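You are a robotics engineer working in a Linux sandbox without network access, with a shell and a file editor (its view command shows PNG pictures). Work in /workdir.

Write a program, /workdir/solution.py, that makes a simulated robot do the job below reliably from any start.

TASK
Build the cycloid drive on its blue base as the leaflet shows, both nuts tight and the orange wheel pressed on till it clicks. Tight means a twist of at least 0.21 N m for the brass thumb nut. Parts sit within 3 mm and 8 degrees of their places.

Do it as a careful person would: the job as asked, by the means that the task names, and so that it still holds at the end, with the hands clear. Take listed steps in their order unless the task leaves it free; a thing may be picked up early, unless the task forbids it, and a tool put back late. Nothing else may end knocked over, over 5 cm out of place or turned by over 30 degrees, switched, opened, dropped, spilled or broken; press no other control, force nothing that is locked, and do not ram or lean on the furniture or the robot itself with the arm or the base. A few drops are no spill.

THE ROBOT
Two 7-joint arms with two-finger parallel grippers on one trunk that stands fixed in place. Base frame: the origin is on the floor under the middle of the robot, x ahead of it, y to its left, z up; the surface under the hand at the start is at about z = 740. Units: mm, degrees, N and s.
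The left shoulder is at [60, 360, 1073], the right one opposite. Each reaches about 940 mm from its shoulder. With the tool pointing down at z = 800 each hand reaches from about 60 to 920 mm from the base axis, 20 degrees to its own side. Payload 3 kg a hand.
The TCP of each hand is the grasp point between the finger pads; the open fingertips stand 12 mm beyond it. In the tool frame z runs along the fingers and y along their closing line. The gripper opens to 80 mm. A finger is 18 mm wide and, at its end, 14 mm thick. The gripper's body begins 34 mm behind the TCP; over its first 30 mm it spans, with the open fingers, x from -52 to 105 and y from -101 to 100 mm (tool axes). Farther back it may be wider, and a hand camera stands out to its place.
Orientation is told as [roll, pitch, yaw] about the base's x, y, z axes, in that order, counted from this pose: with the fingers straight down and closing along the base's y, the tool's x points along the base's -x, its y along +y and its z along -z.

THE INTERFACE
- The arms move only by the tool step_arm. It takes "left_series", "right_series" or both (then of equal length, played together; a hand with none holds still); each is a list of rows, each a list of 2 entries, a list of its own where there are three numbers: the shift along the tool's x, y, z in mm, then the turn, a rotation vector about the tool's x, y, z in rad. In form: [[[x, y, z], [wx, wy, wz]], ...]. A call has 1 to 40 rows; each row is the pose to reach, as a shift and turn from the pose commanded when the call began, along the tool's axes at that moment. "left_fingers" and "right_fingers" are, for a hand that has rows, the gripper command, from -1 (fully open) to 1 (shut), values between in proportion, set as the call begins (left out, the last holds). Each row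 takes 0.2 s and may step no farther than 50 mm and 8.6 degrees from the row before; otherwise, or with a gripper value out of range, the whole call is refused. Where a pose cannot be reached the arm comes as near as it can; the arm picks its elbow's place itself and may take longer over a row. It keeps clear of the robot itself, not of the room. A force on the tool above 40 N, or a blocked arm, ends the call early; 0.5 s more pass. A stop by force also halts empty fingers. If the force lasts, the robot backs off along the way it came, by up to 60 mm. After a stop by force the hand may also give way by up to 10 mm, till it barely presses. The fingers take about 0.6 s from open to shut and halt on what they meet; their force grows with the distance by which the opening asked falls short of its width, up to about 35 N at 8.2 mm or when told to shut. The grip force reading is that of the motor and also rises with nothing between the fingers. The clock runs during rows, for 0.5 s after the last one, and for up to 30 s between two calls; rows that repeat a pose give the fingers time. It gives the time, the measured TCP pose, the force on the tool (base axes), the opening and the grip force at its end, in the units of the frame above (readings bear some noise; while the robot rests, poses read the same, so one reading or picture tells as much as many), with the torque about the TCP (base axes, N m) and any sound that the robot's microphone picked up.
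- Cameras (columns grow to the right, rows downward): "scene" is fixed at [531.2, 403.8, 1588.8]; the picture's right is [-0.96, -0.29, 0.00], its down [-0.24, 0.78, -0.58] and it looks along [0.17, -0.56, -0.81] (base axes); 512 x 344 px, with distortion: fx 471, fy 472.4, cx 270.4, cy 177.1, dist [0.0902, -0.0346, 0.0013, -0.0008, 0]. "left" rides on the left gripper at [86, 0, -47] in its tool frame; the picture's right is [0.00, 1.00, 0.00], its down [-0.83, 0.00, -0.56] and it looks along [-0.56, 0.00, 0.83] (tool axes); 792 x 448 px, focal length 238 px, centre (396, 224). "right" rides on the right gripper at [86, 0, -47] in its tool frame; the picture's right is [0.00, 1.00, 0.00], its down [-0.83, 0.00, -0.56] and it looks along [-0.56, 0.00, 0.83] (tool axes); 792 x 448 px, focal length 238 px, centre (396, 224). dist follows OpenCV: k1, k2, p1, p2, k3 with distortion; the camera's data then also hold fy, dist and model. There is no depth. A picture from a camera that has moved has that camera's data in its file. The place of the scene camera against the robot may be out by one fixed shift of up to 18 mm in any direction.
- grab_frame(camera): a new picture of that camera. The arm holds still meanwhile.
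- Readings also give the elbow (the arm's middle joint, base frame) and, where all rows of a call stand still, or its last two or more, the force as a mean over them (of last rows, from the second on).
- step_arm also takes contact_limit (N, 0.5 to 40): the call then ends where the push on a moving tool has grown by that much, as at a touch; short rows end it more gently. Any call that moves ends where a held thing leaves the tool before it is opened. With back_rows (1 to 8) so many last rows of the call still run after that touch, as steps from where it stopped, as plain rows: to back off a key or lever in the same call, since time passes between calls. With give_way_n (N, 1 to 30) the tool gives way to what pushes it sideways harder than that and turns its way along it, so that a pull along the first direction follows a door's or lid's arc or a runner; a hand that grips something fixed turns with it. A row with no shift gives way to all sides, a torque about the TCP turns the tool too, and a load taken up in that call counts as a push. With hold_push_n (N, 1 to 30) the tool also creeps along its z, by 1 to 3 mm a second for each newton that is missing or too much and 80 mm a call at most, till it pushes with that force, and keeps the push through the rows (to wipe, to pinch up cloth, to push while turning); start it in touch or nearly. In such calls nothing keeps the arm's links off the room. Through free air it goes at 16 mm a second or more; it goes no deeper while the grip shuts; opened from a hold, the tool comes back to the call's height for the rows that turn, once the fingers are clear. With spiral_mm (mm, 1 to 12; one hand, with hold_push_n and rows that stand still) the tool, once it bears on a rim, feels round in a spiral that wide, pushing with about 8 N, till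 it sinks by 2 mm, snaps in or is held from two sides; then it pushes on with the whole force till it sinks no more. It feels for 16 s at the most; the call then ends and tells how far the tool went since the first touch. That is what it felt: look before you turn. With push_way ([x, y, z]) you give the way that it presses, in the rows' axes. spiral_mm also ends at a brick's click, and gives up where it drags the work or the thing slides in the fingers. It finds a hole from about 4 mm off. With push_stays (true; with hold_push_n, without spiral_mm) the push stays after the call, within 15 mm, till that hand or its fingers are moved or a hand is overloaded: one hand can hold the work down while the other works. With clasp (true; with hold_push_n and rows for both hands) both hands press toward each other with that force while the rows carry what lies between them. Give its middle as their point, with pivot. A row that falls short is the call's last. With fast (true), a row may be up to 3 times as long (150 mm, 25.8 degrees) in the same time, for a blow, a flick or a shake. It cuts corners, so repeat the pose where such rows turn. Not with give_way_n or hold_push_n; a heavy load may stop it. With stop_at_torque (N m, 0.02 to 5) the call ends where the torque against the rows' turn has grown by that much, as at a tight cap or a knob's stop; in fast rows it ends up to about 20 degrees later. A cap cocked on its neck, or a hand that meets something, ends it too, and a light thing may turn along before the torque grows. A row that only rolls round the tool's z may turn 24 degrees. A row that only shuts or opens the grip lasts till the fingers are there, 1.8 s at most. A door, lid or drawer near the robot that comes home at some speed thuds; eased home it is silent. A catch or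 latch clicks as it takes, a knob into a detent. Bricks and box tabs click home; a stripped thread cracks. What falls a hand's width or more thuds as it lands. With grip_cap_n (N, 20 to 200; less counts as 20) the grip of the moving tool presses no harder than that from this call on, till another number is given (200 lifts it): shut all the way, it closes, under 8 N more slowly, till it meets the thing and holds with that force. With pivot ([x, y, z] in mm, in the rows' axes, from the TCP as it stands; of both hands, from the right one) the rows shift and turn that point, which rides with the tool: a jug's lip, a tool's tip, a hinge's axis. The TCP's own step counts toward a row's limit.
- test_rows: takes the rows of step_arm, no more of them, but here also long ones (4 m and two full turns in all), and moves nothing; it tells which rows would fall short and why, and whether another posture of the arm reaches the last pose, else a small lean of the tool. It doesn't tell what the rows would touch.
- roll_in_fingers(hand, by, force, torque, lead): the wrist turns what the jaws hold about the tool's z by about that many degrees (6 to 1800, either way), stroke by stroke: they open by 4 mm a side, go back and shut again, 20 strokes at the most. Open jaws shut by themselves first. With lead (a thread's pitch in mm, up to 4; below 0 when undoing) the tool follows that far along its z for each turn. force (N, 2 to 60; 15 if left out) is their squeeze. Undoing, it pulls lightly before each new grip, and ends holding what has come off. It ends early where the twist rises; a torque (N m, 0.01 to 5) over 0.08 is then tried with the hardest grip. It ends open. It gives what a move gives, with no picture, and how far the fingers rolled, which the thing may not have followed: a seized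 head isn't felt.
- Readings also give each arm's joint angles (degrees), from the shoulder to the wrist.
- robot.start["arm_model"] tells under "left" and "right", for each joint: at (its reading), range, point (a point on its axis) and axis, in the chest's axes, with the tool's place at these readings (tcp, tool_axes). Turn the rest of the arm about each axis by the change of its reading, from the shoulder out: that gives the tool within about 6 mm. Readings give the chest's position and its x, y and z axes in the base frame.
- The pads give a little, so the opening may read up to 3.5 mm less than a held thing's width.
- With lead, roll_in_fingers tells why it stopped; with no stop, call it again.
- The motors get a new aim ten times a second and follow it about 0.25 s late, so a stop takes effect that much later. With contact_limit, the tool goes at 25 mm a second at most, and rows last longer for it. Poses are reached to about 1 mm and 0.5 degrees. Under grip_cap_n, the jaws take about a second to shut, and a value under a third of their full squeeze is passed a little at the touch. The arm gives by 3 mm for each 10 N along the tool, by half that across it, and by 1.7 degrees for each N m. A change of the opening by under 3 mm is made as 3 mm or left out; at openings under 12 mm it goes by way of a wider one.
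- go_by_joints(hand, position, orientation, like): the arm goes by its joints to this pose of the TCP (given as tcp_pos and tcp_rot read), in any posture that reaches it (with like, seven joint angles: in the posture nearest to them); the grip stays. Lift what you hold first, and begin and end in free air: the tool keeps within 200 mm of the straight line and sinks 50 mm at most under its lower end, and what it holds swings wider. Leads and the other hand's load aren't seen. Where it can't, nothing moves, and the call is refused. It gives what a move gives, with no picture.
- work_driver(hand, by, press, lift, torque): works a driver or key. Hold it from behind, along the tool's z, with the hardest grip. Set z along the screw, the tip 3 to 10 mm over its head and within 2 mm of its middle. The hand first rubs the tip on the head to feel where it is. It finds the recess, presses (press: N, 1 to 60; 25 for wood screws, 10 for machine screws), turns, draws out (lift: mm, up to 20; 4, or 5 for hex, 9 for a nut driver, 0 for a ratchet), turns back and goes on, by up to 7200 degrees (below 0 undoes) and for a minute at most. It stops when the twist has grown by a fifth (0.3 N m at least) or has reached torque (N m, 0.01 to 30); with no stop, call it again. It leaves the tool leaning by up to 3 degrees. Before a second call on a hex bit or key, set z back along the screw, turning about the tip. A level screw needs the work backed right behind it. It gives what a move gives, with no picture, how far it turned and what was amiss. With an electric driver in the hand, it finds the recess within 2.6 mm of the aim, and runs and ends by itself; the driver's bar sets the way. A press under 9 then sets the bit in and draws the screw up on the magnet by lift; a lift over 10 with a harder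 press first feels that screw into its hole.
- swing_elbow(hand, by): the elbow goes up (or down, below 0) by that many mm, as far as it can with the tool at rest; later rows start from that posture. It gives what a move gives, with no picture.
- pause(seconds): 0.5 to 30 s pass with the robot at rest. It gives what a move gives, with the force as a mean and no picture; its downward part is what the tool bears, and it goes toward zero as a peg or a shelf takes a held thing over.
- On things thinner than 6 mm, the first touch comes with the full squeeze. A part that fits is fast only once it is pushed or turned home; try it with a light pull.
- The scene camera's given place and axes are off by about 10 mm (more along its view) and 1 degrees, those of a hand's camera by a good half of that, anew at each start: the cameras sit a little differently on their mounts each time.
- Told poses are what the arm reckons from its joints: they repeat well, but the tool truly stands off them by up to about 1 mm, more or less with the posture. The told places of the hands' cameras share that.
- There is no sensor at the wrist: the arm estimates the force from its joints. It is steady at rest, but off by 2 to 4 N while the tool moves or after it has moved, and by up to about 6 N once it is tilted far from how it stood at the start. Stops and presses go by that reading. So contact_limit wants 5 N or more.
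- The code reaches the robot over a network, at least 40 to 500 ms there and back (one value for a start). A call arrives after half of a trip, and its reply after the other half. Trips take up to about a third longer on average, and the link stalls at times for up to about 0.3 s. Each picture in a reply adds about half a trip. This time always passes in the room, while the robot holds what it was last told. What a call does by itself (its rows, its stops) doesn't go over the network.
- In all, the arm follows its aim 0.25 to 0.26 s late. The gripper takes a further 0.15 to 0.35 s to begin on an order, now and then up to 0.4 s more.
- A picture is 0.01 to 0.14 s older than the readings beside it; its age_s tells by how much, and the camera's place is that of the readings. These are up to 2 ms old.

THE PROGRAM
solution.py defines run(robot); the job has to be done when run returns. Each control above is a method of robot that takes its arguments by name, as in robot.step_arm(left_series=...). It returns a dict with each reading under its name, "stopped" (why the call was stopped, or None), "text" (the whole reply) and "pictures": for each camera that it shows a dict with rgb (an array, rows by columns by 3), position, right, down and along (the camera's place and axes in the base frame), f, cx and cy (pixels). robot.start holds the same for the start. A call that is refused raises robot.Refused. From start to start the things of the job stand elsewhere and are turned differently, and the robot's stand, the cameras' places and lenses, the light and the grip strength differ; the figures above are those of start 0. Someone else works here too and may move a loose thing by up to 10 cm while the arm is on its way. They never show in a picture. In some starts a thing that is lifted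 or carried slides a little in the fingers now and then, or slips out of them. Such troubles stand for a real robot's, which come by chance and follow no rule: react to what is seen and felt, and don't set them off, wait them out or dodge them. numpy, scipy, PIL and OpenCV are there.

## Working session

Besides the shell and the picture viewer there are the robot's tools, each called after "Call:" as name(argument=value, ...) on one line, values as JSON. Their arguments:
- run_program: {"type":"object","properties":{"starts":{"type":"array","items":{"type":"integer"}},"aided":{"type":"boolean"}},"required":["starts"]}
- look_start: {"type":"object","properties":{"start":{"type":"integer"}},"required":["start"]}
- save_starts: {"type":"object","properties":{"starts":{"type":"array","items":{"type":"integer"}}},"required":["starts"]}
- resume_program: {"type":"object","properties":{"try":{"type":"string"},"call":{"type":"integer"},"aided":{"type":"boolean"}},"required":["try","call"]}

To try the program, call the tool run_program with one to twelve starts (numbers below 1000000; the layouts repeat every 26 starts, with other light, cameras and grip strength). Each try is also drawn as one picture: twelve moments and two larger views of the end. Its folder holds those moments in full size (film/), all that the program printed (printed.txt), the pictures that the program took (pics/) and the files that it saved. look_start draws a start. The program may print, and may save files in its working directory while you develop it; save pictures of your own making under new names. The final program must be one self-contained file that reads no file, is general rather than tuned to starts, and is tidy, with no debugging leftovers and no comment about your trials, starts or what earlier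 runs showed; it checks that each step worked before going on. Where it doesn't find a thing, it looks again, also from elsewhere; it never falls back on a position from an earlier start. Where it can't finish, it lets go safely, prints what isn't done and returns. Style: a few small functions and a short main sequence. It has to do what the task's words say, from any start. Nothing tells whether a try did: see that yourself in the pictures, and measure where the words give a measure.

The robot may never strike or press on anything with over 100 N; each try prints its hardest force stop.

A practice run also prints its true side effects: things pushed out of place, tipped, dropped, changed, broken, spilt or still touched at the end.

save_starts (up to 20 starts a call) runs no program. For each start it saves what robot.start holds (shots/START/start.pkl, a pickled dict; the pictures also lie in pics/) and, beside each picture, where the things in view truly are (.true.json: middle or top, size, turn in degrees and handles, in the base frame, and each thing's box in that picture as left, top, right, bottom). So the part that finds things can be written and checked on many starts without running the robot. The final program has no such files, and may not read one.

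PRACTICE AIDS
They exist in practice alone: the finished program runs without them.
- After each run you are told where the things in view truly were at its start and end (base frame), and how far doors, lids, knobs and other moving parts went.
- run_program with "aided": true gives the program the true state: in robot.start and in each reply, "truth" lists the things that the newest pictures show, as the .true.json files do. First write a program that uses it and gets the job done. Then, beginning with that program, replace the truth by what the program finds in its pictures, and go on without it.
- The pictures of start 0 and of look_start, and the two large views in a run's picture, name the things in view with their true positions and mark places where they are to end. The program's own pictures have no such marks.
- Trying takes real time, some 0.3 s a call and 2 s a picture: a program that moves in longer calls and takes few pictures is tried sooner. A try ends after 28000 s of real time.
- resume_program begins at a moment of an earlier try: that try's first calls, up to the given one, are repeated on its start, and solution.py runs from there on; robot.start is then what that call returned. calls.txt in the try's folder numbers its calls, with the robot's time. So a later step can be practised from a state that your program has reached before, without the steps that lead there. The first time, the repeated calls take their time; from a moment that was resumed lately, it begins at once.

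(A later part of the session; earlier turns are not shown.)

Call:
run_program(starts=[2,7,9,11,13,14,15,16,18,19,20,21], aided=true)

```text
start 2: the program ran to its end; ended at 711 s after 483 calls; force stops 0; side effects: none; picture: runs/017_start2/film.png
truly, at the start (base frame, mm): ring roller middle [845.0, 65.0, 755.0], turned -90.0 degrees; ring roller middle [845.0, 13.0, 755.0], turned -90.0 degrees; ring roller middle [845.0, -39.0, 755.0], turned -90.0 degrees; ring roller middle [793.0, 65.0, 755.0], turned -90.0 degrees; ring roller middle [793.0, 13.0, 755.0], turned -90.0 degrees; ring roller middle [793.0, -39.0, 755.0], turned -90.0 degrees; bridge spacer middle [735.0, 65.0, 759.0], turned -90.0 degrees; bridge spacer middle [735.0, 13.0, 759.0], turned -90.0 degrees; eccentric cam middle [735.0, -39.0, 755.0], turned -90.0 degrees; cam bearing middle [635.0, 60.0, 754.0], turned 180.0 degrees; lobed disc middle [830.0, -338.0, 755.0], turned -167.0 degrees; output hub middle [717.0, -375.0, 771.0], turned -90.0 degrees; bearing bridge middle [640.0, -175.0, 760.0], turned -90.0 degrees; top bearing middle [664.0, -289.0, 751.0], turned -155.0 degrees; brass thumb nut middle [630.0, 0.0, 753.0], turned 180.0 degrees; brass thumb nut middle [670.0, -50.0, 753.0], turned 180.0 degrees
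truly, at the end (base frame, mm): ring roller middle [746.0, -175.0, 805.0], turned -71.0 degrees; ring roller middle [769.0, -215.0, 805.0], turned -43.0 degrees; ring roller middle [768.0, -136.0, 805.0], turned 61.0 degrees; ring roller middle [814.0, -135.0, 805.0], turned 6.0 degrees; ring roller middle [837.0, -175.0, 805.0], turned -74.0 degrees; bridge spacer middle [792.0, -245.0, 809.0], turned -151.0 degrees; bridge spacer middle [791.0, -105.0, 809.0], turned -121.0 degrees; lobed disc middle [792.0, -175.0, 805.0], turned -89.0 degrees; output hub middle [792.0, -175.0, 823.0], turned -161.0 degrees; bearing bridge middle [792.0, -175.0, 825.0], turned -90.0 degrees; top bearing middle [792.0, -175.0, 829.0], turned -93.0 degrees; brass thumb nut middle [791.0, -245.0, 837.0], turned -73.0 degrees; brass thumb nut middle [791.0, -105.0, 837.0], turned -177.0 degrees; output wheel middle [792.0, -175.0, 844.0], turned 0.0 degrees; yellow wiping cloth middle [637.0, -577.0, 758.0], its own corners [[712.0, -525.0, 745.0], [578.0, -519.0, 745.0], [574.0, -632.0, 745.0], [696.0, -636.0, 745.0]], 30% lying open; blue t-shirt middle [722.0, 279.0, 756.0], its own corners (two of the hem, then the upper outer ends) [[564.0, 375.0, 763.0], [870.0, 415.0, 765.0], [878.0, 243.0, 768.0], [564.0, 232.0, 781.0]], the middle of its top edge [717.0, 147.0, 766.0], 45% lying open
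Trying again: the fingers did not shut on the roller.
The nut bears a twist of 0.33 N m.
The nut bears a twist of 0.35 N m.
The drive is built.

start 7: the program ran to its end; ended at 714 s after 360 calls; force stops 0; side effects: none; picture: runs/017_start7/film.png
truly, at the start (base frame, mm): ring roller middle [845.0, 165.0, 755.0], turned -90.0 degrees; ring roller middle [845.0, 113.0, 755.0], turned -90.0 degrees; ring roller middle [845.0, 61.0, 755.0], turned -90.0 degrees; ring roller middle [793.0, 165.0, 755.0], turned -90.0 degrees; ring roller middle [793.0, 113.0, 755.0], turned -90.0 degrees; ring roller middle [793.0, 61.0, 755.0], turned -90.0 degrees; bridge spacer middle [735.0, 165.0, 759.0], turned -90.0 degrees; bridge spacer middle [735.0, 113.0, 759.0], turned -90.0 degrees; eccentric cam middle [735.0, 61.0, 755.0], turned -90.0 degrees; cam bearing middle [635.0, 160.0, 754.0], turned 180.0 degrees; lobed disc middle [818.0, -276.0, 755.0], turned -75.0 degrees; output hub middle [717.0, -275.0, 771.0], turned -90.0 degrees; bearing bridge middle [640.0, -75.0, 760.0], turned -90.0 degrees; top bearing middle [729.0, -192.0, 751.0], turned 75.0 degrees; brass thumb nut middle [630.0, 100.0, 753.0], turned 180.0 degrees; brass thumb nut middle [670.0, 50.0, 753.0], turned 180.0 degrees
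truly, at the end (base frame, mm): ring roller middle [744.0, -75.0, 805.0], turned -36.0 degrees; ring roller middle [767.0, -115.0, 805.0], turned -62.0 degrees; ring roller middle [814.0, -115.0, 805.0], turned -36.0 degrees; ring roller middle [768.0, -35.0, 805.0], turned -149.0 degrees; ring roller middle [813.0, -36.0, 805.0], turned -15.0 degrees; ring roller middle [836.0, -75.0, 805.0], turned -103.0 degrees; bridge spacer middle [735.0, 165.0, 759.0], turned -90.0 degrees; bridge spacer middle [735.0, 113.0, 759.0], turned -90.0 degrees; eccentric cam middle [794.0, -75.0, 805.0], turned -89.0 degrees; cam bearing middle [795.0, -75.0, 804.0], turned 108.0 degrees; lobed disc middle [817.0, -276.0, 755.0], turned -76.0 degrees; output hub middle [717.0, -275.0, 771.0], turned -90.0 degrees; bearing bridge middle [640.0, -75.0, 760.0], turned -90.0 degrees; top bearing middle [729.0, -192.0, 751.0], turned 75.0 degrees; brass thumb nut middle [630.0, 100.0, 753.0], turned 180.0 degrees; brass thumb nut middle [670.0, 50.0, 753.0], turned 180.0 degrees
Stopped: no lobed disc is to be found where a hand can take it. Not done: bridge, lobed disc, hub, wheel, top bearing, nut, spacer.

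start 9: the program ran to its end; ended at 378 s after 212 calls; force stops 0; side effects: none; picture: runs/017_start9/film.png
truly, at the start (base frame, mm): ring roller middle [845.0, 65.0, 755.0], turned -90.0 degrees; ring roller middle [845.0, 13.0, 755.0], turned -90.0 degrees; ring roller middle [845.0, -39.0, 755.0], turned -90.0 degrees; ring roller middle [793.0, 65.0, 755.0], turned -90.0 degrees; ring roller middle [793.0, 13.0, 755.0], turned -90.0 degrees; ring roller middle [793.0, -39.0, 755.0], turned -90.0 degrees; bridge spacer middle [735.0, 65.0, 759.0], turned -90.0 degrees; bridge spacer middle [735.0, 13.0, 759.0], turned -90.0 degrees; eccentric cam middle [735.0, -39.0, 755.0], turned -90.0 degrees; cam bearing middle [635.0, 60.0, 754.0], turned 180.0 degrees; lobed disc middle [834.0, -342.0, 755.0], turned -25.0 degrees; output hub middle [715.0, -422.0, 771.0], turned -164.0 degrees; bearing bridge middle [640.0, -175.0, 760.0], turned -90.0 degrees; top bearing middle [639.0, -324.0, 751.0], turned 121.0 degrees; brass thumb nut middle [630.0, 0.0, 753.0], turned 180.0 degrees; brass thumb nut middle [670.0, -50.0, 753.0], turned 180.0 degrees
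truly, at the end (base frame, mm): ring roller middle [744.0, -176.0, 805.0], turned -58.0 degrees; ring roller middle [767.0, -215.0, 805.0], turned 125.0 degrees; ring roller middle [768.0, -136.0, 805.0], turned 150.0 degrees; ring roller middle [813.0, -216.0, 805.0], turned 85.0 degrees; ring roller middle [813.0, -135.0, 805.0], turned 38.0 degrees; ring roller middle [836.0, -175.0, 805.0], turned -134.0 degrees; bridge spacer middle [735.0, 65.0, 759.0], turned -90.0 degrees; bridge spacer middle [735.0, 13.0, 759.0], turned -90.0 degrees; eccentric cam middle [794.0, -175.0, 805.0], turned -89.0 degrees; cam bearing middle [794.0, -175.0, 804.0], turned -174.0 degrees; lobed disc middle [796.0, -177.0, 805.0], turned 53.0 degrees; output hub middle [715.0, -422.0, 771.0], turned -164.0 degrees; bearing bridge middle [640.0, -175.0, 760.0], turned -90.0 degrees; top bearing middle [639.0, -324.0, 751.0], turned 121.0 degrees; brass thumb nut middle [630.0, 0.0, 753.0], turned 180.0 degrees; brass thumb nut middle [670.0, -50.0, 753.0], turned 180.0 degrees
Stopped: no hub is to be found where a hand can take it. Not done: bridge, hub, wheel, top bearing, nut, spacer.

start 11: the program ran to its end; ended at 832 s after 476 calls; force stops 0; side effects: none; picture: runs/017_start11/film.png
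truly, at the start (base frame, mm): ring roller middle [845.0, 65.0, 755.0], turned -90.0 degrees; ring roller middle [845.0, 13.0, 755.0], turned -90.0 degrees; ring roller middle [845.0, -39.0, 755.0], turned -90.0 degrees; ring roller middle [793.0, 65.0, 755.0], turned -90.0 degrees; ring roller middle [793.0, 13.0, 755.0], turned -90.0 degrees; ring roller middle [793.0, -39.0, 755.0], turned -90.0 degrees; bridge spacer middle [735.0, 65.0, 759.0], turned -90.0 degrees; bridge spacer middle [735.0, 13.0, 759.0], turned -90.0 degrees; eccentric cam middle [735.0, -39.0, 755.0], turned -90.0 degrees; cam bearing middle [635.0, 60.0, 754.0], turned 180.0 degrees; lobed disc middle [818.0, -376.0, 755.0], turned -75.0 degrees; output hub middle [717.0, -375.0, 771.0], turned -90.0 degrees; bearing bridge middle [640.0, -175.0, 760.0], turned -90.0 degrees; top bearing middle [643.0, -331.0, 751.0], turned 64.0 degrees; brass thumb nut middle [630.0, 0.0, 753.0], turned 180.0 degrees; brass thumb nut middle [670.0, -50.0, 753.0], turned 180.0 degrees
truly, at the end (base frame, mm): ring roller middle [745.0, -175.0, 805.0], turned -66.0 degrees; ring roller middle [768.0, -215.0, 805.0], turned -56.0 degrees; ring roller middle [768.0, -136.0, 805.0], turned 105.0 degrees; ring roller middle [814.0, -136.0, 805.0], turned -20.0 degrees; bridge spacer middle [791.0, -246.0, 809.0], turned -150.0 degrees; bridge spacer middle [792.0, -105.0, 809.0], turned -96.0 degrees; lobed disc middle [793.0, -175.0, 805.0], turned -91.0 degrees; output hub middle [791.0, -175.0, 823.0], turned -90.0 degrees; bearing bridge middle [792.0, -175.0, 825.0], turned -90.0 degrees; top bearing middle [792.0, -175.0, 829.0], turned 124.0 degrees; brass thumb nut middle [791.0, -245.0,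 837.0], turned -72.0 degrees; brass thumb nut middle [791.0, -105.0, 837.0], turned -172.0 degrees; output wheel middle [608.0, -415.0, 753.0], turned 65.0 degrees; yellow wiping cloth middle [637.0, -577.0, 758.0], its own corners [[712.0, -525.0, 745.0], [578.0, -519.0, 745.0], [574.0, -632.0, 745.0], [696.0, -636.0, 745.0]], 30% lying open; blue t-shirt middle [722.0, 279.0, 756.0], its own corners (two of the hem, then the upper outer ends) [[564.0, 375.0, 763.0], [870.0, 415.0, 765.0], [878.0, 243.0, 768.0], [564.0, 232.0, 781.0]], the middle of its top edge [717.0, 147.0, 766.0], 45% lying open; shirt basket middle [720.0, 280.0, 765.0], turned -90.0 degrees
Trying again: the fingers did not shut on the cam bearing.
The nut bears a twist of 0.32 N m.
The nut bears a twist of 0.37 N m.
Stopped: no wheel is to be found where a hand can take it. Not done: wheel.

start 13: the program ran to its end; ended at 307 s after 203 calls; force stops 0; side effects: none; picture: runs/017_start13/film.png
truly, at the start (base frame, mm): ring roller middle [845.0, -35.0, 755.0], turned -90.0 degrees; ring roller middle [845.0, -87.0, 755.0], turned -90.0 degrees; ring roller middle [845.0, -139.0, 755.0], turned -90.0 degrees; ring roller middle [793.0, -35.0, 755.0], turned -90.0 degrees; ring roller middle [793.0, -87.0, 755.0], turned -90.0 degrees; ring roller middle [793.0, -139.0, 755.0], turned -90.0 degrees; bridge spacer middle [735.0, -35.0, 759.0], turned -90.0 degrees; bridge spacer middle [735.0, -87.0, 759.0], turned -90.0 degrees; eccentric cam middle [735.0, -139.0, 755.0], turned -90.0 degrees; cam bearing middle [635.0, -40.0, 754.0], turned 180.0 degrees; lobed disc middle [840.0, -449.0, 755.0], turned -113.0 degrees; output hub middle [726.0, -514.0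, 771.0], turned 46.0 degrees; bearing bridge middle [640.0, -275.0, 760.0], turned -90.0 degrees; top bearing middle [653.0, -395.0, 751.0], turned 75.0 degrees; brass thumb nut middle [630.0, -100.0, 753.0], turned 180.0 degrees; brass thumb nut middle [670.0, -150.0, 753.0], turned 180.0 degrees
truly, at the end (base frame, mm): ring roller middle [744.0, -275.0, 805.0], turned -125.0 degrees; ring roller middle [767.0, -314.0, 805.0], turned -29.0 degrees; ring roller middle [767.0, -235.0, 805.0], turned -29.0 degrees; ring roller middle [814.0, -315.0, 805.0], turned -66.0 degrees; ring roller middle [813.0, -235.0, 805.0], turned -36.0 degrees; ring roller middle [836.0, -275.0, 805.0], turned -126.0 degrees; bridge spacer middle [735.0, -35.0, 759.0], turned -90.0 degrees; bridge spacer middle [735.0, -87.0, 759.0], turned -90.0 degrees; eccentric cam middle [794.0, -275.0, 805.0], turned -89.0 degrees; cam bearing middle [794.0, -274.0, 804.0], turned -179.0 degrees; lobed disc middle [795.0, -275.0, 805.0], turned 54.0 degrees; output hub middle [726.0, -514.0, 771.0], turned 46.0 degrees; bearing bridge middle [640.0, -275.0, 760.0], turned -90.0 degrees; top bearing middle [653.0, -395.0, 751.0], turned 75.0 degrees; brass thumb nut middle [630.0, -100.0, 753.0], turned 180.0 degrees; brass thumb nut middle [670.0, -150.0, 753.0], turned -180.0 degrees
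Stopped: no hub is to be found where a hand can take it. Not done: bridge, hub, wheel, top bearing, nut, spacer.

start 14: the program ran to its end; ended at 471 s after 265 calls; force stops 0; side effects: none; picture: runs/017_start14/film.png
truly, at the start (base frame, mm): ring roller middle [845.0, 65.0, 755.0], turned -90.0 degrees; ring roller middle [845.0, 13.0, 755.0], turned -90.0 degrees; ring roller middle [845.0, -39.0, 755.0], turned -90.0 degrees; ring roller middle [793.0, 65.0, 755.0], turned -90.0 degrees; ring roller middle [793.0, 13.0, 755.0], turned -90.0 degrees; ring roller middle [793.0, -39.0, 755.0], turned -90.0 degrees; bridge spacer middle [735.0, 65.0, 759.0], turned -90.0 degrees; bridge spacer middle [735.0, 13.0, 759.0], turned -90.0 degrees; eccentric cam middle [735.0, -39.0, 755.0], turned -90.0 degrees; cam bearing middle [635.0, 60.0, 754.0], turned 180.0 degrees; lobed disc middle [818.0, -376.0, 755.0], turned -75.0 degrees; output hub middle [717.0, -417.0, 771.0], turned -9.0 degrees; bearing bridge middle [640.0, -175.0, 760.0], turned -90.0 degrees; top bearing middle [600.0, -307.0, 751.0], turned 140.0 degrees; brass thumb nut middle [630.0, 0.0, 753.0], turned 180.0 degrees; brass thumb nut middle [670.0, -50.0, 753.0], turned 180.0 degrees
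truly, at the end (base frame, mm): ring roller middle [743.0, -176.0, 805.0], turned -68.0 degrees; ring roller middle [766.0, -136.0, 805.0], turned -8.0 degrees; ring roller middle [767.0, -215.0, 805.0], turned -8.0 degrees; ring roller middle [813.0, -215.0, 805.0], turned 44.0 degrees; ring roller middle [812.0, -135.0, 805.0], turned 6.0 degrees; ring roller middle [835.0, -174.0, 805.0], turned -133.0 degrees; bridge spacer middle [735.0, 65.0, 759.0], turned -90.0 degrees; bridge spacer middle [735.0, 13.0, 759.0], turned -90.0 degrees; eccentric cam middle [793.0, -175.0, 805.0], turned -89.0 degrees; cam bearing middle [793.0, -175.0, 804.0], turned -168.0 degrees; lobed disc middle [794.0, -174.0, 805.0], turned 126.0 degrees; output hub middle [717.0, -417.0, 771.0], turned -9.0 degrees; bearing bridge middle [640.0, -175.0, 760.0], turned -90.0 degrees; top bearing middle [600.0, -307.0, 751.0], turned 140.0 degrees; brass thumb nut middle [630.0, 0.0, 753.0], turned -180.0 degrees; brass thumb nut middle [670.0, -50.0, 753.0], turned -180.0 degrees
Stopped: no hub is to be found where a hand can take it. Not done: bridge, hub, wheel, top bearing, nut, spacer.

start 15: the program ran to its end; ended at 868 s after 553 calls; force stops 1, the hardest at 40 N; side effects: none; picture: runs/017_start15/film.png
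truly, at the start (base frame, mm): ring roller middle [845.0, 165.0, 755.0], turned -90.0 degrees; ring roller middle [845.0, 113.0, 755.0], turned -90.0 degrees; ring roller middle [845.0, 61.0, 755.0], turned -90.0 degrees; ring roller middle [793.0, 165.0, 755.0], turned -90.0 degrees; ring roller middle [793.0, 113.0, 755.0], turned -90.0 degrees; ring roller middle [793.0, 61.0, 755.0], turned -90.0 degrees; bridge spacer middle [735.0, 165.0, 759.0], turned -90.0 degrees; bridge spacer middle [735.0, 113.0, 759.0], turned -90.0 degrees; eccentric cam middle [735.0, 61.0, 755.0], turned -90.0 degrees; cam bearing middle [635.0, 160.0, 754.0], turned 180.0 degrees; lobed disc middle [817.0, -243.0, 755.0], turned 60.0 degrees; output hub middle [706.0, -257.0, 771.0], turned 97.0 degrees; bearing bridge middle [640.0, -75.0, 760.0], turned -90.0 degrees; top bearing middle [668.0, -331.0, 751.0], turned 62.0 degrees; brass thumb nut middle [630.0, 100.0, 753.0], turned 180.0 degrees; brass thumb nut middle [670.0, 50.0, 753.0], turned 180.0 degrees
truly, at the end (base frame, mm): ring roller middle [744.0, -76.0, 805.0], turned 93.0 degrees; ring roller middle [768.0, -116.0, 805.0], turned 107.0 degrees; ring roller middle [813.0, -115.0, 805.0], turned -36.0 degrees; ring roller middle [767.0, -36.0, 805.0], turned -81.0 degrees; ring roller middle [813.0, -36.0, 805.0], turned -14.0 degrees; ring roller middle [837.0, -75.0, 805.0], turned 35.0 degrees; bridge spacer middle [791.0, -146.0, 809.0], turned -125.0 degrees; bridge spacer middle [790.0, -6.0, 809.0], turned -31.0 degrees; lobed disc middle [796.0, -77.0, 805.0], turned 52.0 degrees; output hub middle [791.0, -76.0, 823.0], turned 123.0 degrees; bearing bridge middle [791.0, -76.0, 825.0], turned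 -90.0 degrees; top bearing middle [791.0, -76.0, 829.0], turned 141.0 degrees; brass thumb nut middle [791.0, -146.0, 837.0], turned -81.0 degrees; brass thumb nut middle [790.0, -6.0, 837.0], turned -178.0 degrees; output wheel middle [791.0, -76.0, 844.0], turned -95.0 degrees; yellow wiping cloth middle [637.0, -477.0, 758.0], its own corners [[713.0, -425.0, 745.0], [578.0, -419.0, 745.0], [574.0, -532.0, 745.0], [696.0, -536.0, 745.0]], 30% lying open
The nut bears a twist of 0.33 N m.
The nut bears a twist of 0.47 N m.
The drive is built.

start 16: the program ran to its end; ended at 684 s after 448 calls; force stops 0; side effects: none; picture: runs/017_start16/film.png
truly, at the start (base frame, mm): ring roller middle [845.0, -35.0, 755.0], turned -90.0 degrees; ring roller middle [845.0, -87.0, 755.0], turned -90.0 degrees; ring roller middle [845.0, -139.0, 755.0], turned -90.0 degrees; ring roller middle [793.0, -35.0, 755.0], turned -90.0 degrees; ring roller middle [793.0, -87.0, 755.0], turned -90.0 degrees; ring roller middle [793.0, -139.0, 755.0], turned -90.0 degrees; bridge spacer middle [735.0, -35.0, 759.0], turned -90.0 degrees; bridge spacer middle [735.0, -87.0, 759.0], turned -90.0 degrees; eccentric cam middle [735.0, -139.0, 755.0], turned -90.0 degrees; cam bearing middle [635.0, -40.0, 754.0], turned 180.0 degrees; lobed disc middle [804.0, -491.0, 755.0], turned -3.0 degrees; output hub middle [717.0, -475.0, 771.0], turned -90.0 degrees; bearing bridge middle [640.0, -275.0, 760.0], turned -90.0 degrees; top bearing middle [635.0, -410.0, 751.0], turned 180.0 degrees; brass thumb nut middle [630.0, -100.0, 753.0], turned 180.0 degrees; brass thumb nut middle [670.0, -150.0, 753.0], turned 180.0 degrees
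truly, at the end (base frame, mm): ring roller middle [741.0, -277.0, 805.0], turned -115.0 degrees; ring roller middle [764.0, -317.0, 805.0], turned -26.0 degrees; ring roller middle [765.0, -237.0, 805.0], turned -29.0 degrees; ring roller middle [810.0, -317.0, 805.0], turned -66.0 degrees; ring roller middle [810.0, -237.0, 805.0], turned -35.0 degrees; ring roller middle [833.0, -277.0, 805.0], turned -125.0 degrees; bridge spacer middle [787.0, -347.0, 809.0], turned -102.0 degrees; bridge spacer middle [788.0, -207.0, 809.0], turned -90.0 degrees; eccentric cam middle [791.0, -277.0, 805.0], turned -91.0 degrees; cam bearing middle [791.0, -278.0, 804.0], turned -110.0 degrees; lobed disc middle [790.0, -280.0, 805.0], turned -17.0 degrees; output hub middle [787.0, -277.0, 823.0], turned -89.0 degrees; bearing bridge middle [788.0, -277.0, 825.0], turned -91.0 degrees; top bearing middle [788.0, -277.0, 829.0], turned -119.0 degrees; brass thumb nut middle [787.0, -347.0, 837.0], turned -64.0 degrees; brass thumb nut middle [670.0, -150.0, 753.0], turned 180.0 degrees
Stopped: a nut does not come tight. Not done: wheel, nut.

start 18: the program ran to its end; ended at 724 s after 501 calls; force stops 0; side effects: none; picture: runs/017_start18/film.png
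truly, at the start (base frame, mm): ring roller middle [845.0, 115.0, 755.0], turned -90.0 degrees; ring roller middle [845.0, 63.0, 755.0], turned -90.0 degrees; ring roller middle [845.0, 11.0, 755.0], turned -90.0 degrees; ring roller middle [793.0, 115.0, 755.0], turned -90.0 degrees; ring roller middle [793.0, 63.0, 755.0], turned -90.0 degrees; ring roller middle [793.0, 11.0, 755.0], turned -90.0 degrees; bridge spacer middle [735.0, 115.0, 759.0], turned -90.0 degrees; bridge spacer middle [735.0, 63.0, 759.0], turned -90.0 degrees; eccentric cam middle [735.0, 11.0, 755.0], turned -90.0 degrees; cam bearing middle [635.0, 110.0, 754.0], turned 180.0 degrees; lobed disc middle [818.0, -326.0, 755.0], turned -75.0 degrees; output hub middle [717.0, -325.0, 771.0], turned -90.0 degrees; bearing bridge middle [640.0, -125.0, 760.0], turned -90.0 degrees; top bearing middle [696.0, -220.0, 751.0], turned -82.0 degrees; brass thumb nut middle [630.0, 50.0, 753.0], turned 180.0 degrees; brass thumb nut middle [670.0, 0.0, 753.0], turned 180.0 degrees
truly, at the end (base frame, mm): ring roller middle [744.0, -125.0, 805.0], turned 18.0 degrees; ring roller middle [767.0, -165.0, 805.0], turned -60.0 degrees; ring roller middle [813.0, -164.0, 805.0], turned -170.0 degrees; ring roller middle [767.0, -85.0, 805.0], turned -87.0 degrees; ring roller middle [813.0, -85.0, 805.0], turned 122.0 degrees; ring roller middle [836.0, -125.0, 805.0], turned -130.0 degrees; bridge spacer middle [789.0, -195.0, 809.0], turned -60.0 degrees; bridge spacer middle [791.0, -55.0, 809.0], turned -48.0 degrees; lobed disc middle [792.0, -124.0, 805.0], turned -90.0 degrees; output hub middle [791.0, -125.0, 823.0], turned -18.0 degrees; bearing bridge middle [790.0, -125.0, 825.0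], turned -90.0 degrees; top bearing middle [791.0, -125.0, 829.0], turned -82.0 degrees; brass thumb nut middle [790.0, -195.0, 837.0], turned -77.0 degrees; brass thumb nut middle [790.0, -55.0, 837.0], turned -163.0 degrees; output wheel middle [791.0, -125.0, 844.0], turned 179.0 degrees; yellow wiping cloth middle [638.0, -527.0, 758.0], its own corners [[713.0, -474.0, 745.0], [578.0, -469.0, 745.0], [574.0, -582.0, 745.0], [696.0, -585.0, 745.0]], 30% lying open
The nut bears a twist of 0.34 N m.
The nut bears a twist of 0.34 N m.
The drive is built.

start 19: the program ran to its end; ended at 587 s after 393 calls; force stops 0; side effects: none; picture: runs/017_start19/film.png
truly, at the start (base frame, mm): ring roller middle [845.0, -35.0, 755.0], turned -90.0 degrees; ring roller middle [845.0, -87.0, 755.0], turned -90.0 degrees; ring roller middle [845.0, -139.0, 755.0], turned -90.0 degrees; ring roller middle [793.0, -35.0, 755.0], turned -90.0 degrees; ring roller middle [793.0, -87.0, 755.0], turned -90.0 degrees; ring roller middle [793.0, -139.0, 755.0], turned -90.0 degrees; bridge spacer middle [735.0, -35.0, 759.0], turned -90.0 degrees; bridge spacer middle [735.0, -87.0, 759.0], turned -90.0 degrees; eccentric cam middle [735.0, -139.0, 755.0], turned -90.0 degrees; cam bearing middle [635.0, -40.0, 754.0], turned 180.0 degrees; lobed disc middle [818.0, -476.0, 755.0], turned -75.0 degrees; output hub middle [717.0, -475.0, 771.0], turned -90.0 degrees; bearing bridge middle [640.0, -275.0, 760.0], turned -90.0 degrees; top bearing middle [623.0, -396.0, 751.0], turned -171.0 degrees; brass thumb nut middle [630.0, -100.0, 753.0], turned 180.0 degrees; brass thumb nut middle [670.0, -150.0, 753.0], turned 180.0 degrees
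truly, at the end (base frame, mm): ring roller middle [745.0, -276.0, 805.0], turned -114.0 degrees; ring roller middle [768.0, -315.0, 805.0], turned -30.0 degrees; ring roller middle [767.0, -236.0, 805.0], turned -30.0 degrees; ring roller middle [814.0, -315.0, 805.0], turned -88.0 degrees; ring roller middle [813.0, -235.0, 805.0], turned -35.0 degrees; ring roller middle [836.0, -275.0, 805.0], turned -125.0 degrees; bridge spacer middle [791.0, -345.0, 809.0], turned -93.0 degrees; bridge spacer middle [790.0, -205.0, 809.0], turned -43.0 degrees; eccentric cam middle [794.0, -275.0, 805.0], turned -88.0 degrees; cam bearing middle [794.0, -275.0, 804.0], turned -113.0 degrees; lobed disc middle [793.0, -277.0, 805.0], turned -18.0 degrees; output hub middle [791.0, -275.0, 823.0], turned -90.0 degrees; bearing bridge middle [790.0, -276.0, 825.0], turned -89.0 degrees; top bearing middle [791.0, -275.0, 829.0], turned 179.0 degrees; brass thumb nut middle [791.0, -345.0, 837.0], turned -80.0 degrees; brass thumb nut middle [790.0, -205.0, 837.0], turned -176.0 degrees
Trying again: the fingers did not shut on the roller.
The nut bears a twist of 0.47 N m.
The nut bears a twist of 0.52 N m.
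The drive is built.

start 20: the program ran to its end; ended at 680 s after 455 calls; force stops 0; side effects: none; picture: runs/017_start20/film.png
truly, at the start (base frame, mm): ring roller middle [845.0, 65.0, 755.0], turned -90.0 degrees; ring roller middle [845.0, 13.0, 755.0], turned -90.0 degrees; ring roller middle [845.0, -39.0, 755.0], turned -90.0 degrees; ring roller middle [793.0, 65.0, 755.0], turned -90.0 degrees; ring roller middle [793.0, 13.0, 755.0], turned -90.0 degrees; ring roller middle [793.0, -39.0, 755.0], turned -90.0 degrees; bridge spacer middle [735.0, 65.0, 759.0], turned -90.0 degrees; bridge spacer middle [735.0, 13.0, 759.0], turned -90.0 degrees; eccentric cam middle [735.0, -39.0, 755.0], turned -90.0 degrees; cam bearing middle [635.0, 60.0, 754.0], turned 180.0 degrees; lobed disc middle [846.0, -332.0, 755.0], turned 66.0 degrees; output hub middle [717.0, -375.0, 771.0], turned -90.0 degrees; bearing bridge middle [640.0, -175.0, 760.0], turned -90.0 degrees; top bearing middle [635.0, -310.0, 751.0], turned 180.0 degrees; brass thumb nut middle [630.0, 0.0, 753.0], turned 180.0 degrees; brass thumb nut middle [670.0, -50.0, 753.0], turned 180.0 degrees
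truly, at the end (base frame, mm): ring roller middle [745.0, -174.0, 805.0], turned -71.0 degrees; ring roller middle [768.0, -214.0, 805.0], turned 125.0 degrees; ring roller middle [814.0, -214.0, 805.0], turned 155.0 degrees; ring roller middle [768.0, -135.0, 805.0], turned -42.0 degrees; ring roller middle [814.0, -135.0, 805.0], turned -17.0 degrees; ring roller middle [837.0, -174.0, 805.0], turned -134.0 degrees; bridge spacer middle [791.0, -245.0, 809.0], turned -92.0 degrees; bridge spacer middle [791.0, -105.0, 809.0], turned -42.0 degrees; lobed disc middle [793.0, -172.0, 805.0], turned -162.0 degrees; output hub middle [791.0, -175.0, 823.0], turned -90.0 degrees; bearing bridge middle [791.0, -175.0, 825.0], turned -90.0 degrees; top bearing middle [791.0, -175.0, 829.0], turned 158.0 degrees; brass thumb nut middle [791.0, -245.0, 837.0], turned -79.0 degrees; brass thumb nut middle [791.0, -105.0, 837.0], turned -175.0 degrees; output wheel middle [791.0, -175.0, 844.0], turned 76.0 degrees; yellow wiping cloth middle [638.0, -577.0, 758.0], its own corners [[713.0, -524.0, 745.0], [578.0, -519.0, 745.0], [574.0, -632.0, 745.0], [696.0, -635.0, 745.0]], 30% lying open
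The nut bears a twist of 0.33 N m.
The nut bears a twist of 0.45 N m.
The drive is built.

start 21: the program ran to its end; ended at 786 s after 476 calls; force stops 0; side effects: none; picture: runs/017_start21/film.png
truly, at the start (base frame, mm): ring roller middle [845.0, 115.0, 755.0], turned -90.0 degrees; ring roller middle [845.0, 63.0, 755.0], turned -90.0 degrees; ring roller middle [845.0, 11.0, 755.0], turned -90.0 degrees; ring roller middle [793.0, 115.0, 755.0], turned -90.0 degrees; ring roller middle [793.0, 63.0, 755.0], turned -90.0 degrees; ring roller middle [793.0, 11.0, 755.0], turned -90.0 degrees; bridge spacer middle [735.0, 115.0, 759.0], turned -90.0 degrees; bridge spacer middle [735.0, 63.0, 759.0], turned -90.0 degrees; eccentric cam middle [735.0, 11.0, 755.0], turned -90.0 degrees; cam bearing middle [635.0, 110.0, 754.0], turned 180.0 degrees; lobed disc middle [818.0, -326.0, 755.0], turned -75.0 degrees; output hub middle [717.0, -325.0, 771.0], turned -90.0 degrees; bearing bridge middle [640.0, -125.0, 760.0], turned -90.0 degrees; top bearing middle [635.0, -260.0, 751.0], turned 180.0 degrees; brass thumb nut middle [630.0, 50.0, 753.0], turned 180.0 degrees; brass thumb nut middle [670.0, 0.0, 753.0], turned 180.0 degrees
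truly, at the end (base frame, mm): ring roller middle [745.0, -125.0, 805.0], turned -48.0 degrees; ring roller middle [767.0, -165.0, 805.0], turned 149.0 degrees; ring roller middle [813.0, -166.0, 805.0], turned -48.0 degrees; ring roller middle [768.0, -85.0, 805.0], turned -92.0 degrees; bridge spacer middle [789.0, -196.0, 809.0], turned -57.0 degrees; bridge spacer middle [792.0, -56.0, 809.0], turned 10.0 degrees; lobed disc middle [791.0, -125.0, 805.0], turned -90.0 degrees; output hub middle [791.0, -126.0, 823.0], turned -89.0 degrees; bearing bridge middle [791.0, -126.0, 825.0], turned -91.0 degrees; top bearing middle [791.0, -126.0, 829.0], turned -178.0 degrees; brass thumb nut middle [789.0, -196.0, 837.0], turned -71.0 degrees; brass thumb nut middle [792.0, -56.0, 837.0], turned 179.0 degrees; output wheel middle [791.0, -126.0, 844.0], turned -90.0 degrees; yellow wiping cloth middle [637.0, -527.0, 758.0], its own corners [[713.0, -475.0, 745.0], [578.0, -469.0, 745.0], [574.0, -582.0, 745.0], [696.0, -586.0, 745.0]], 30% lying open; blue t-shirt middle [722.0, 329.0, 756.0], its own corners (two of the hem, then the upper outer ends) [[564.0, 425.0, 763.0], [870.0, 465.0, 765.0], [878.0, 293.0, 768.0], [564.0, 282.0, 781.0]], the middle of its top edge [717.0, 197.0, 766.0], 45% lying open; shirt basket middle [720.0, 330.0, 765.0], turned -90.0 degrees
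The nut bears a twist of 0.38 N m.
The nut bears a twist of 0.33 N m.
The drive is built.
```

```bash
cd /workdir && python dev/sum.py 017
```

```text
017_start11 .. |cam SPIRAL |camb .. |camb |rol2 |rol SPIRAL |rol2 |rol C(0.1,-3.2,s1.0) |lob |hub pins5.23 |spa |spa B(-0.3,-1.4,s0.49) |bri C(0.1,0.7,s0.8) |top |nut |nut B(1.2,1.6,s0.65) |whe NONE .. NONE .. NONE
017_start13 ....... |cam C(5.6,-1.2,s0.01) C(0.2,9.9,s0.06) SPIRAL |camb SPIRAL |rol SPIRAL |rol2 i:1.0 |rol2 SPIRAL |rol |lob |hub NONE .. NONE .. NONE
017_start14 ....... |cam SPIRAL |camb SPIRAL |rol2 |rol2 C(-5.3,-6.5,s0.02) SPIRAL |rol2 C(0.7,-3.3,s0.99) |lob |hub NONE .. NONE .. NONE
017_start15 .. |cam |camb |rol H(-0.9,y0.0,s0.3) i:1.4 |rol SPIRAL |rol SPIRAL |rol C(-2.3,-3.1,s1.0) SPIRAL |rol C(-0.2,-4.4,s0.92) i:1.9 |rol C(-0.3,-5.0,s0.95) |lob |hub pins7.76 |spa B(1.1,-0.3,s0.44) i:1.5 |spa |bri |top C(-0.5,0.1,s0.78) |nut STOP@392 |nut |whe SPIRAL <snap>
017_start16 .. |cam |camb |rol2 H(-2.0,y0.0,s0.58) |rol C(-0.6,-3.5,s1.0) |rol SPIRAL |rol C(-1.6,-3.5,s1.0) |rol C(-1.9,-4.8,s1.0) |lob |hub pins5.75 |spa S(-0.2,-0.1,1.0,y0.0,s0.49) |spa |bri |top |nut H(-2.9,y0.0,s0.62)
017_start18 .. |cam |camb |rol H(-1.7,y0.0,s0.36) |rol i:1.2 |rol2 i:1.5 |rol2 C(1.5,-3.1,s0.95) SPIRAL |lob |hub pins5.88 |spa |spa S(-0.0,-0.1,-0.5,y0.0,s0.44) |bri |top |nut |nut C(1.4,0.1,s0.81) |whe <snap>
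017_start19 .. |cam SPIRAL |camb |rol SPIRAL |rol SPIRAL |rol .. |rol2 SPIRAL B(-1.1,0.1,s0.82) |rol H(0.1,y0.0,s0.38) |rol |lob B(1.1,-0.1,s0.64) |hub pins3.85 |spa SPIRAL |spa |bri C(-0.1,0.4,s0.8) |top H(-2.5,y0.0,s0.91) |nut B(0.7,-1.7,s0.55) |nut C(0.3,0.1,s0.8) B(-0.3,1.2,s0.59) B(1.1,0.6,s0.61) |whe SPIRAL <snap>
017_start2 .. |cam SPIRAL |camb |rol .. |rol i:1.5 S(-0.1,-0.2,-1.6,y0.0,s0.92) |rol SPIRAL |rol SPIRAL |rol2 C(-3.2,0.7,s0.98) SPIRAL |rol C(0.6,-3.3,s1.0) |lob H(-5.8,y2.5,s0.64) |hub pins3.86 |spa S(-0.2,-0.1,-0.9,y0.0,s0.55) |spa B(0.3,-1.1,s0.43) |bri |top |nut |nut C(0.8,-0.6,s0.77) B(1.3,1.0,s0.6) |whe H(-4.2,y0.0,s0.83) SPIRAL <snap>
017_start20 .. |cam |camb |rol2 H(-2.2,y0.0,s0.35) |rol2 |rol2 |lob |hub pins3.79 |spa SPIRAL |spa S(-0.1,0.2,-0.5,y0.0,s0.56) |bri |top |nut |nut |whe i:1.5 <snap>
017_start21 .. |cam |camb |rol H(1.0,y0.0,s0.3) |rol SPIRAL |rol2 |rol C(1.7,-1.1,s0.02) |rol |lob |hub pins7.67 |spa |spa H(-2.0,y0.0,s0.56) B(-0.8,-1.2,s0.68) SPIRAL S(-0.3,0.1,-1.1,y0.0,s0.47) |bri |top |nut |nut C(1.2,-0.6,s0.71) B(0.4,2.4,s0.61) |whe SPIRAL <snap>
017_start7 .. |cam |camb |rol C(0.2,-2.0,s0.05) SPIRAL |rol i:1.2 |rol H(-1.5,y0.0,s0.66) |rol2 |rol |lob
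017_start9 .. |cam SPIRAL |camb |rol SPIRAL |rol2 |rol2 |rol |lob |hub NONE .. NONE .. NONE
```

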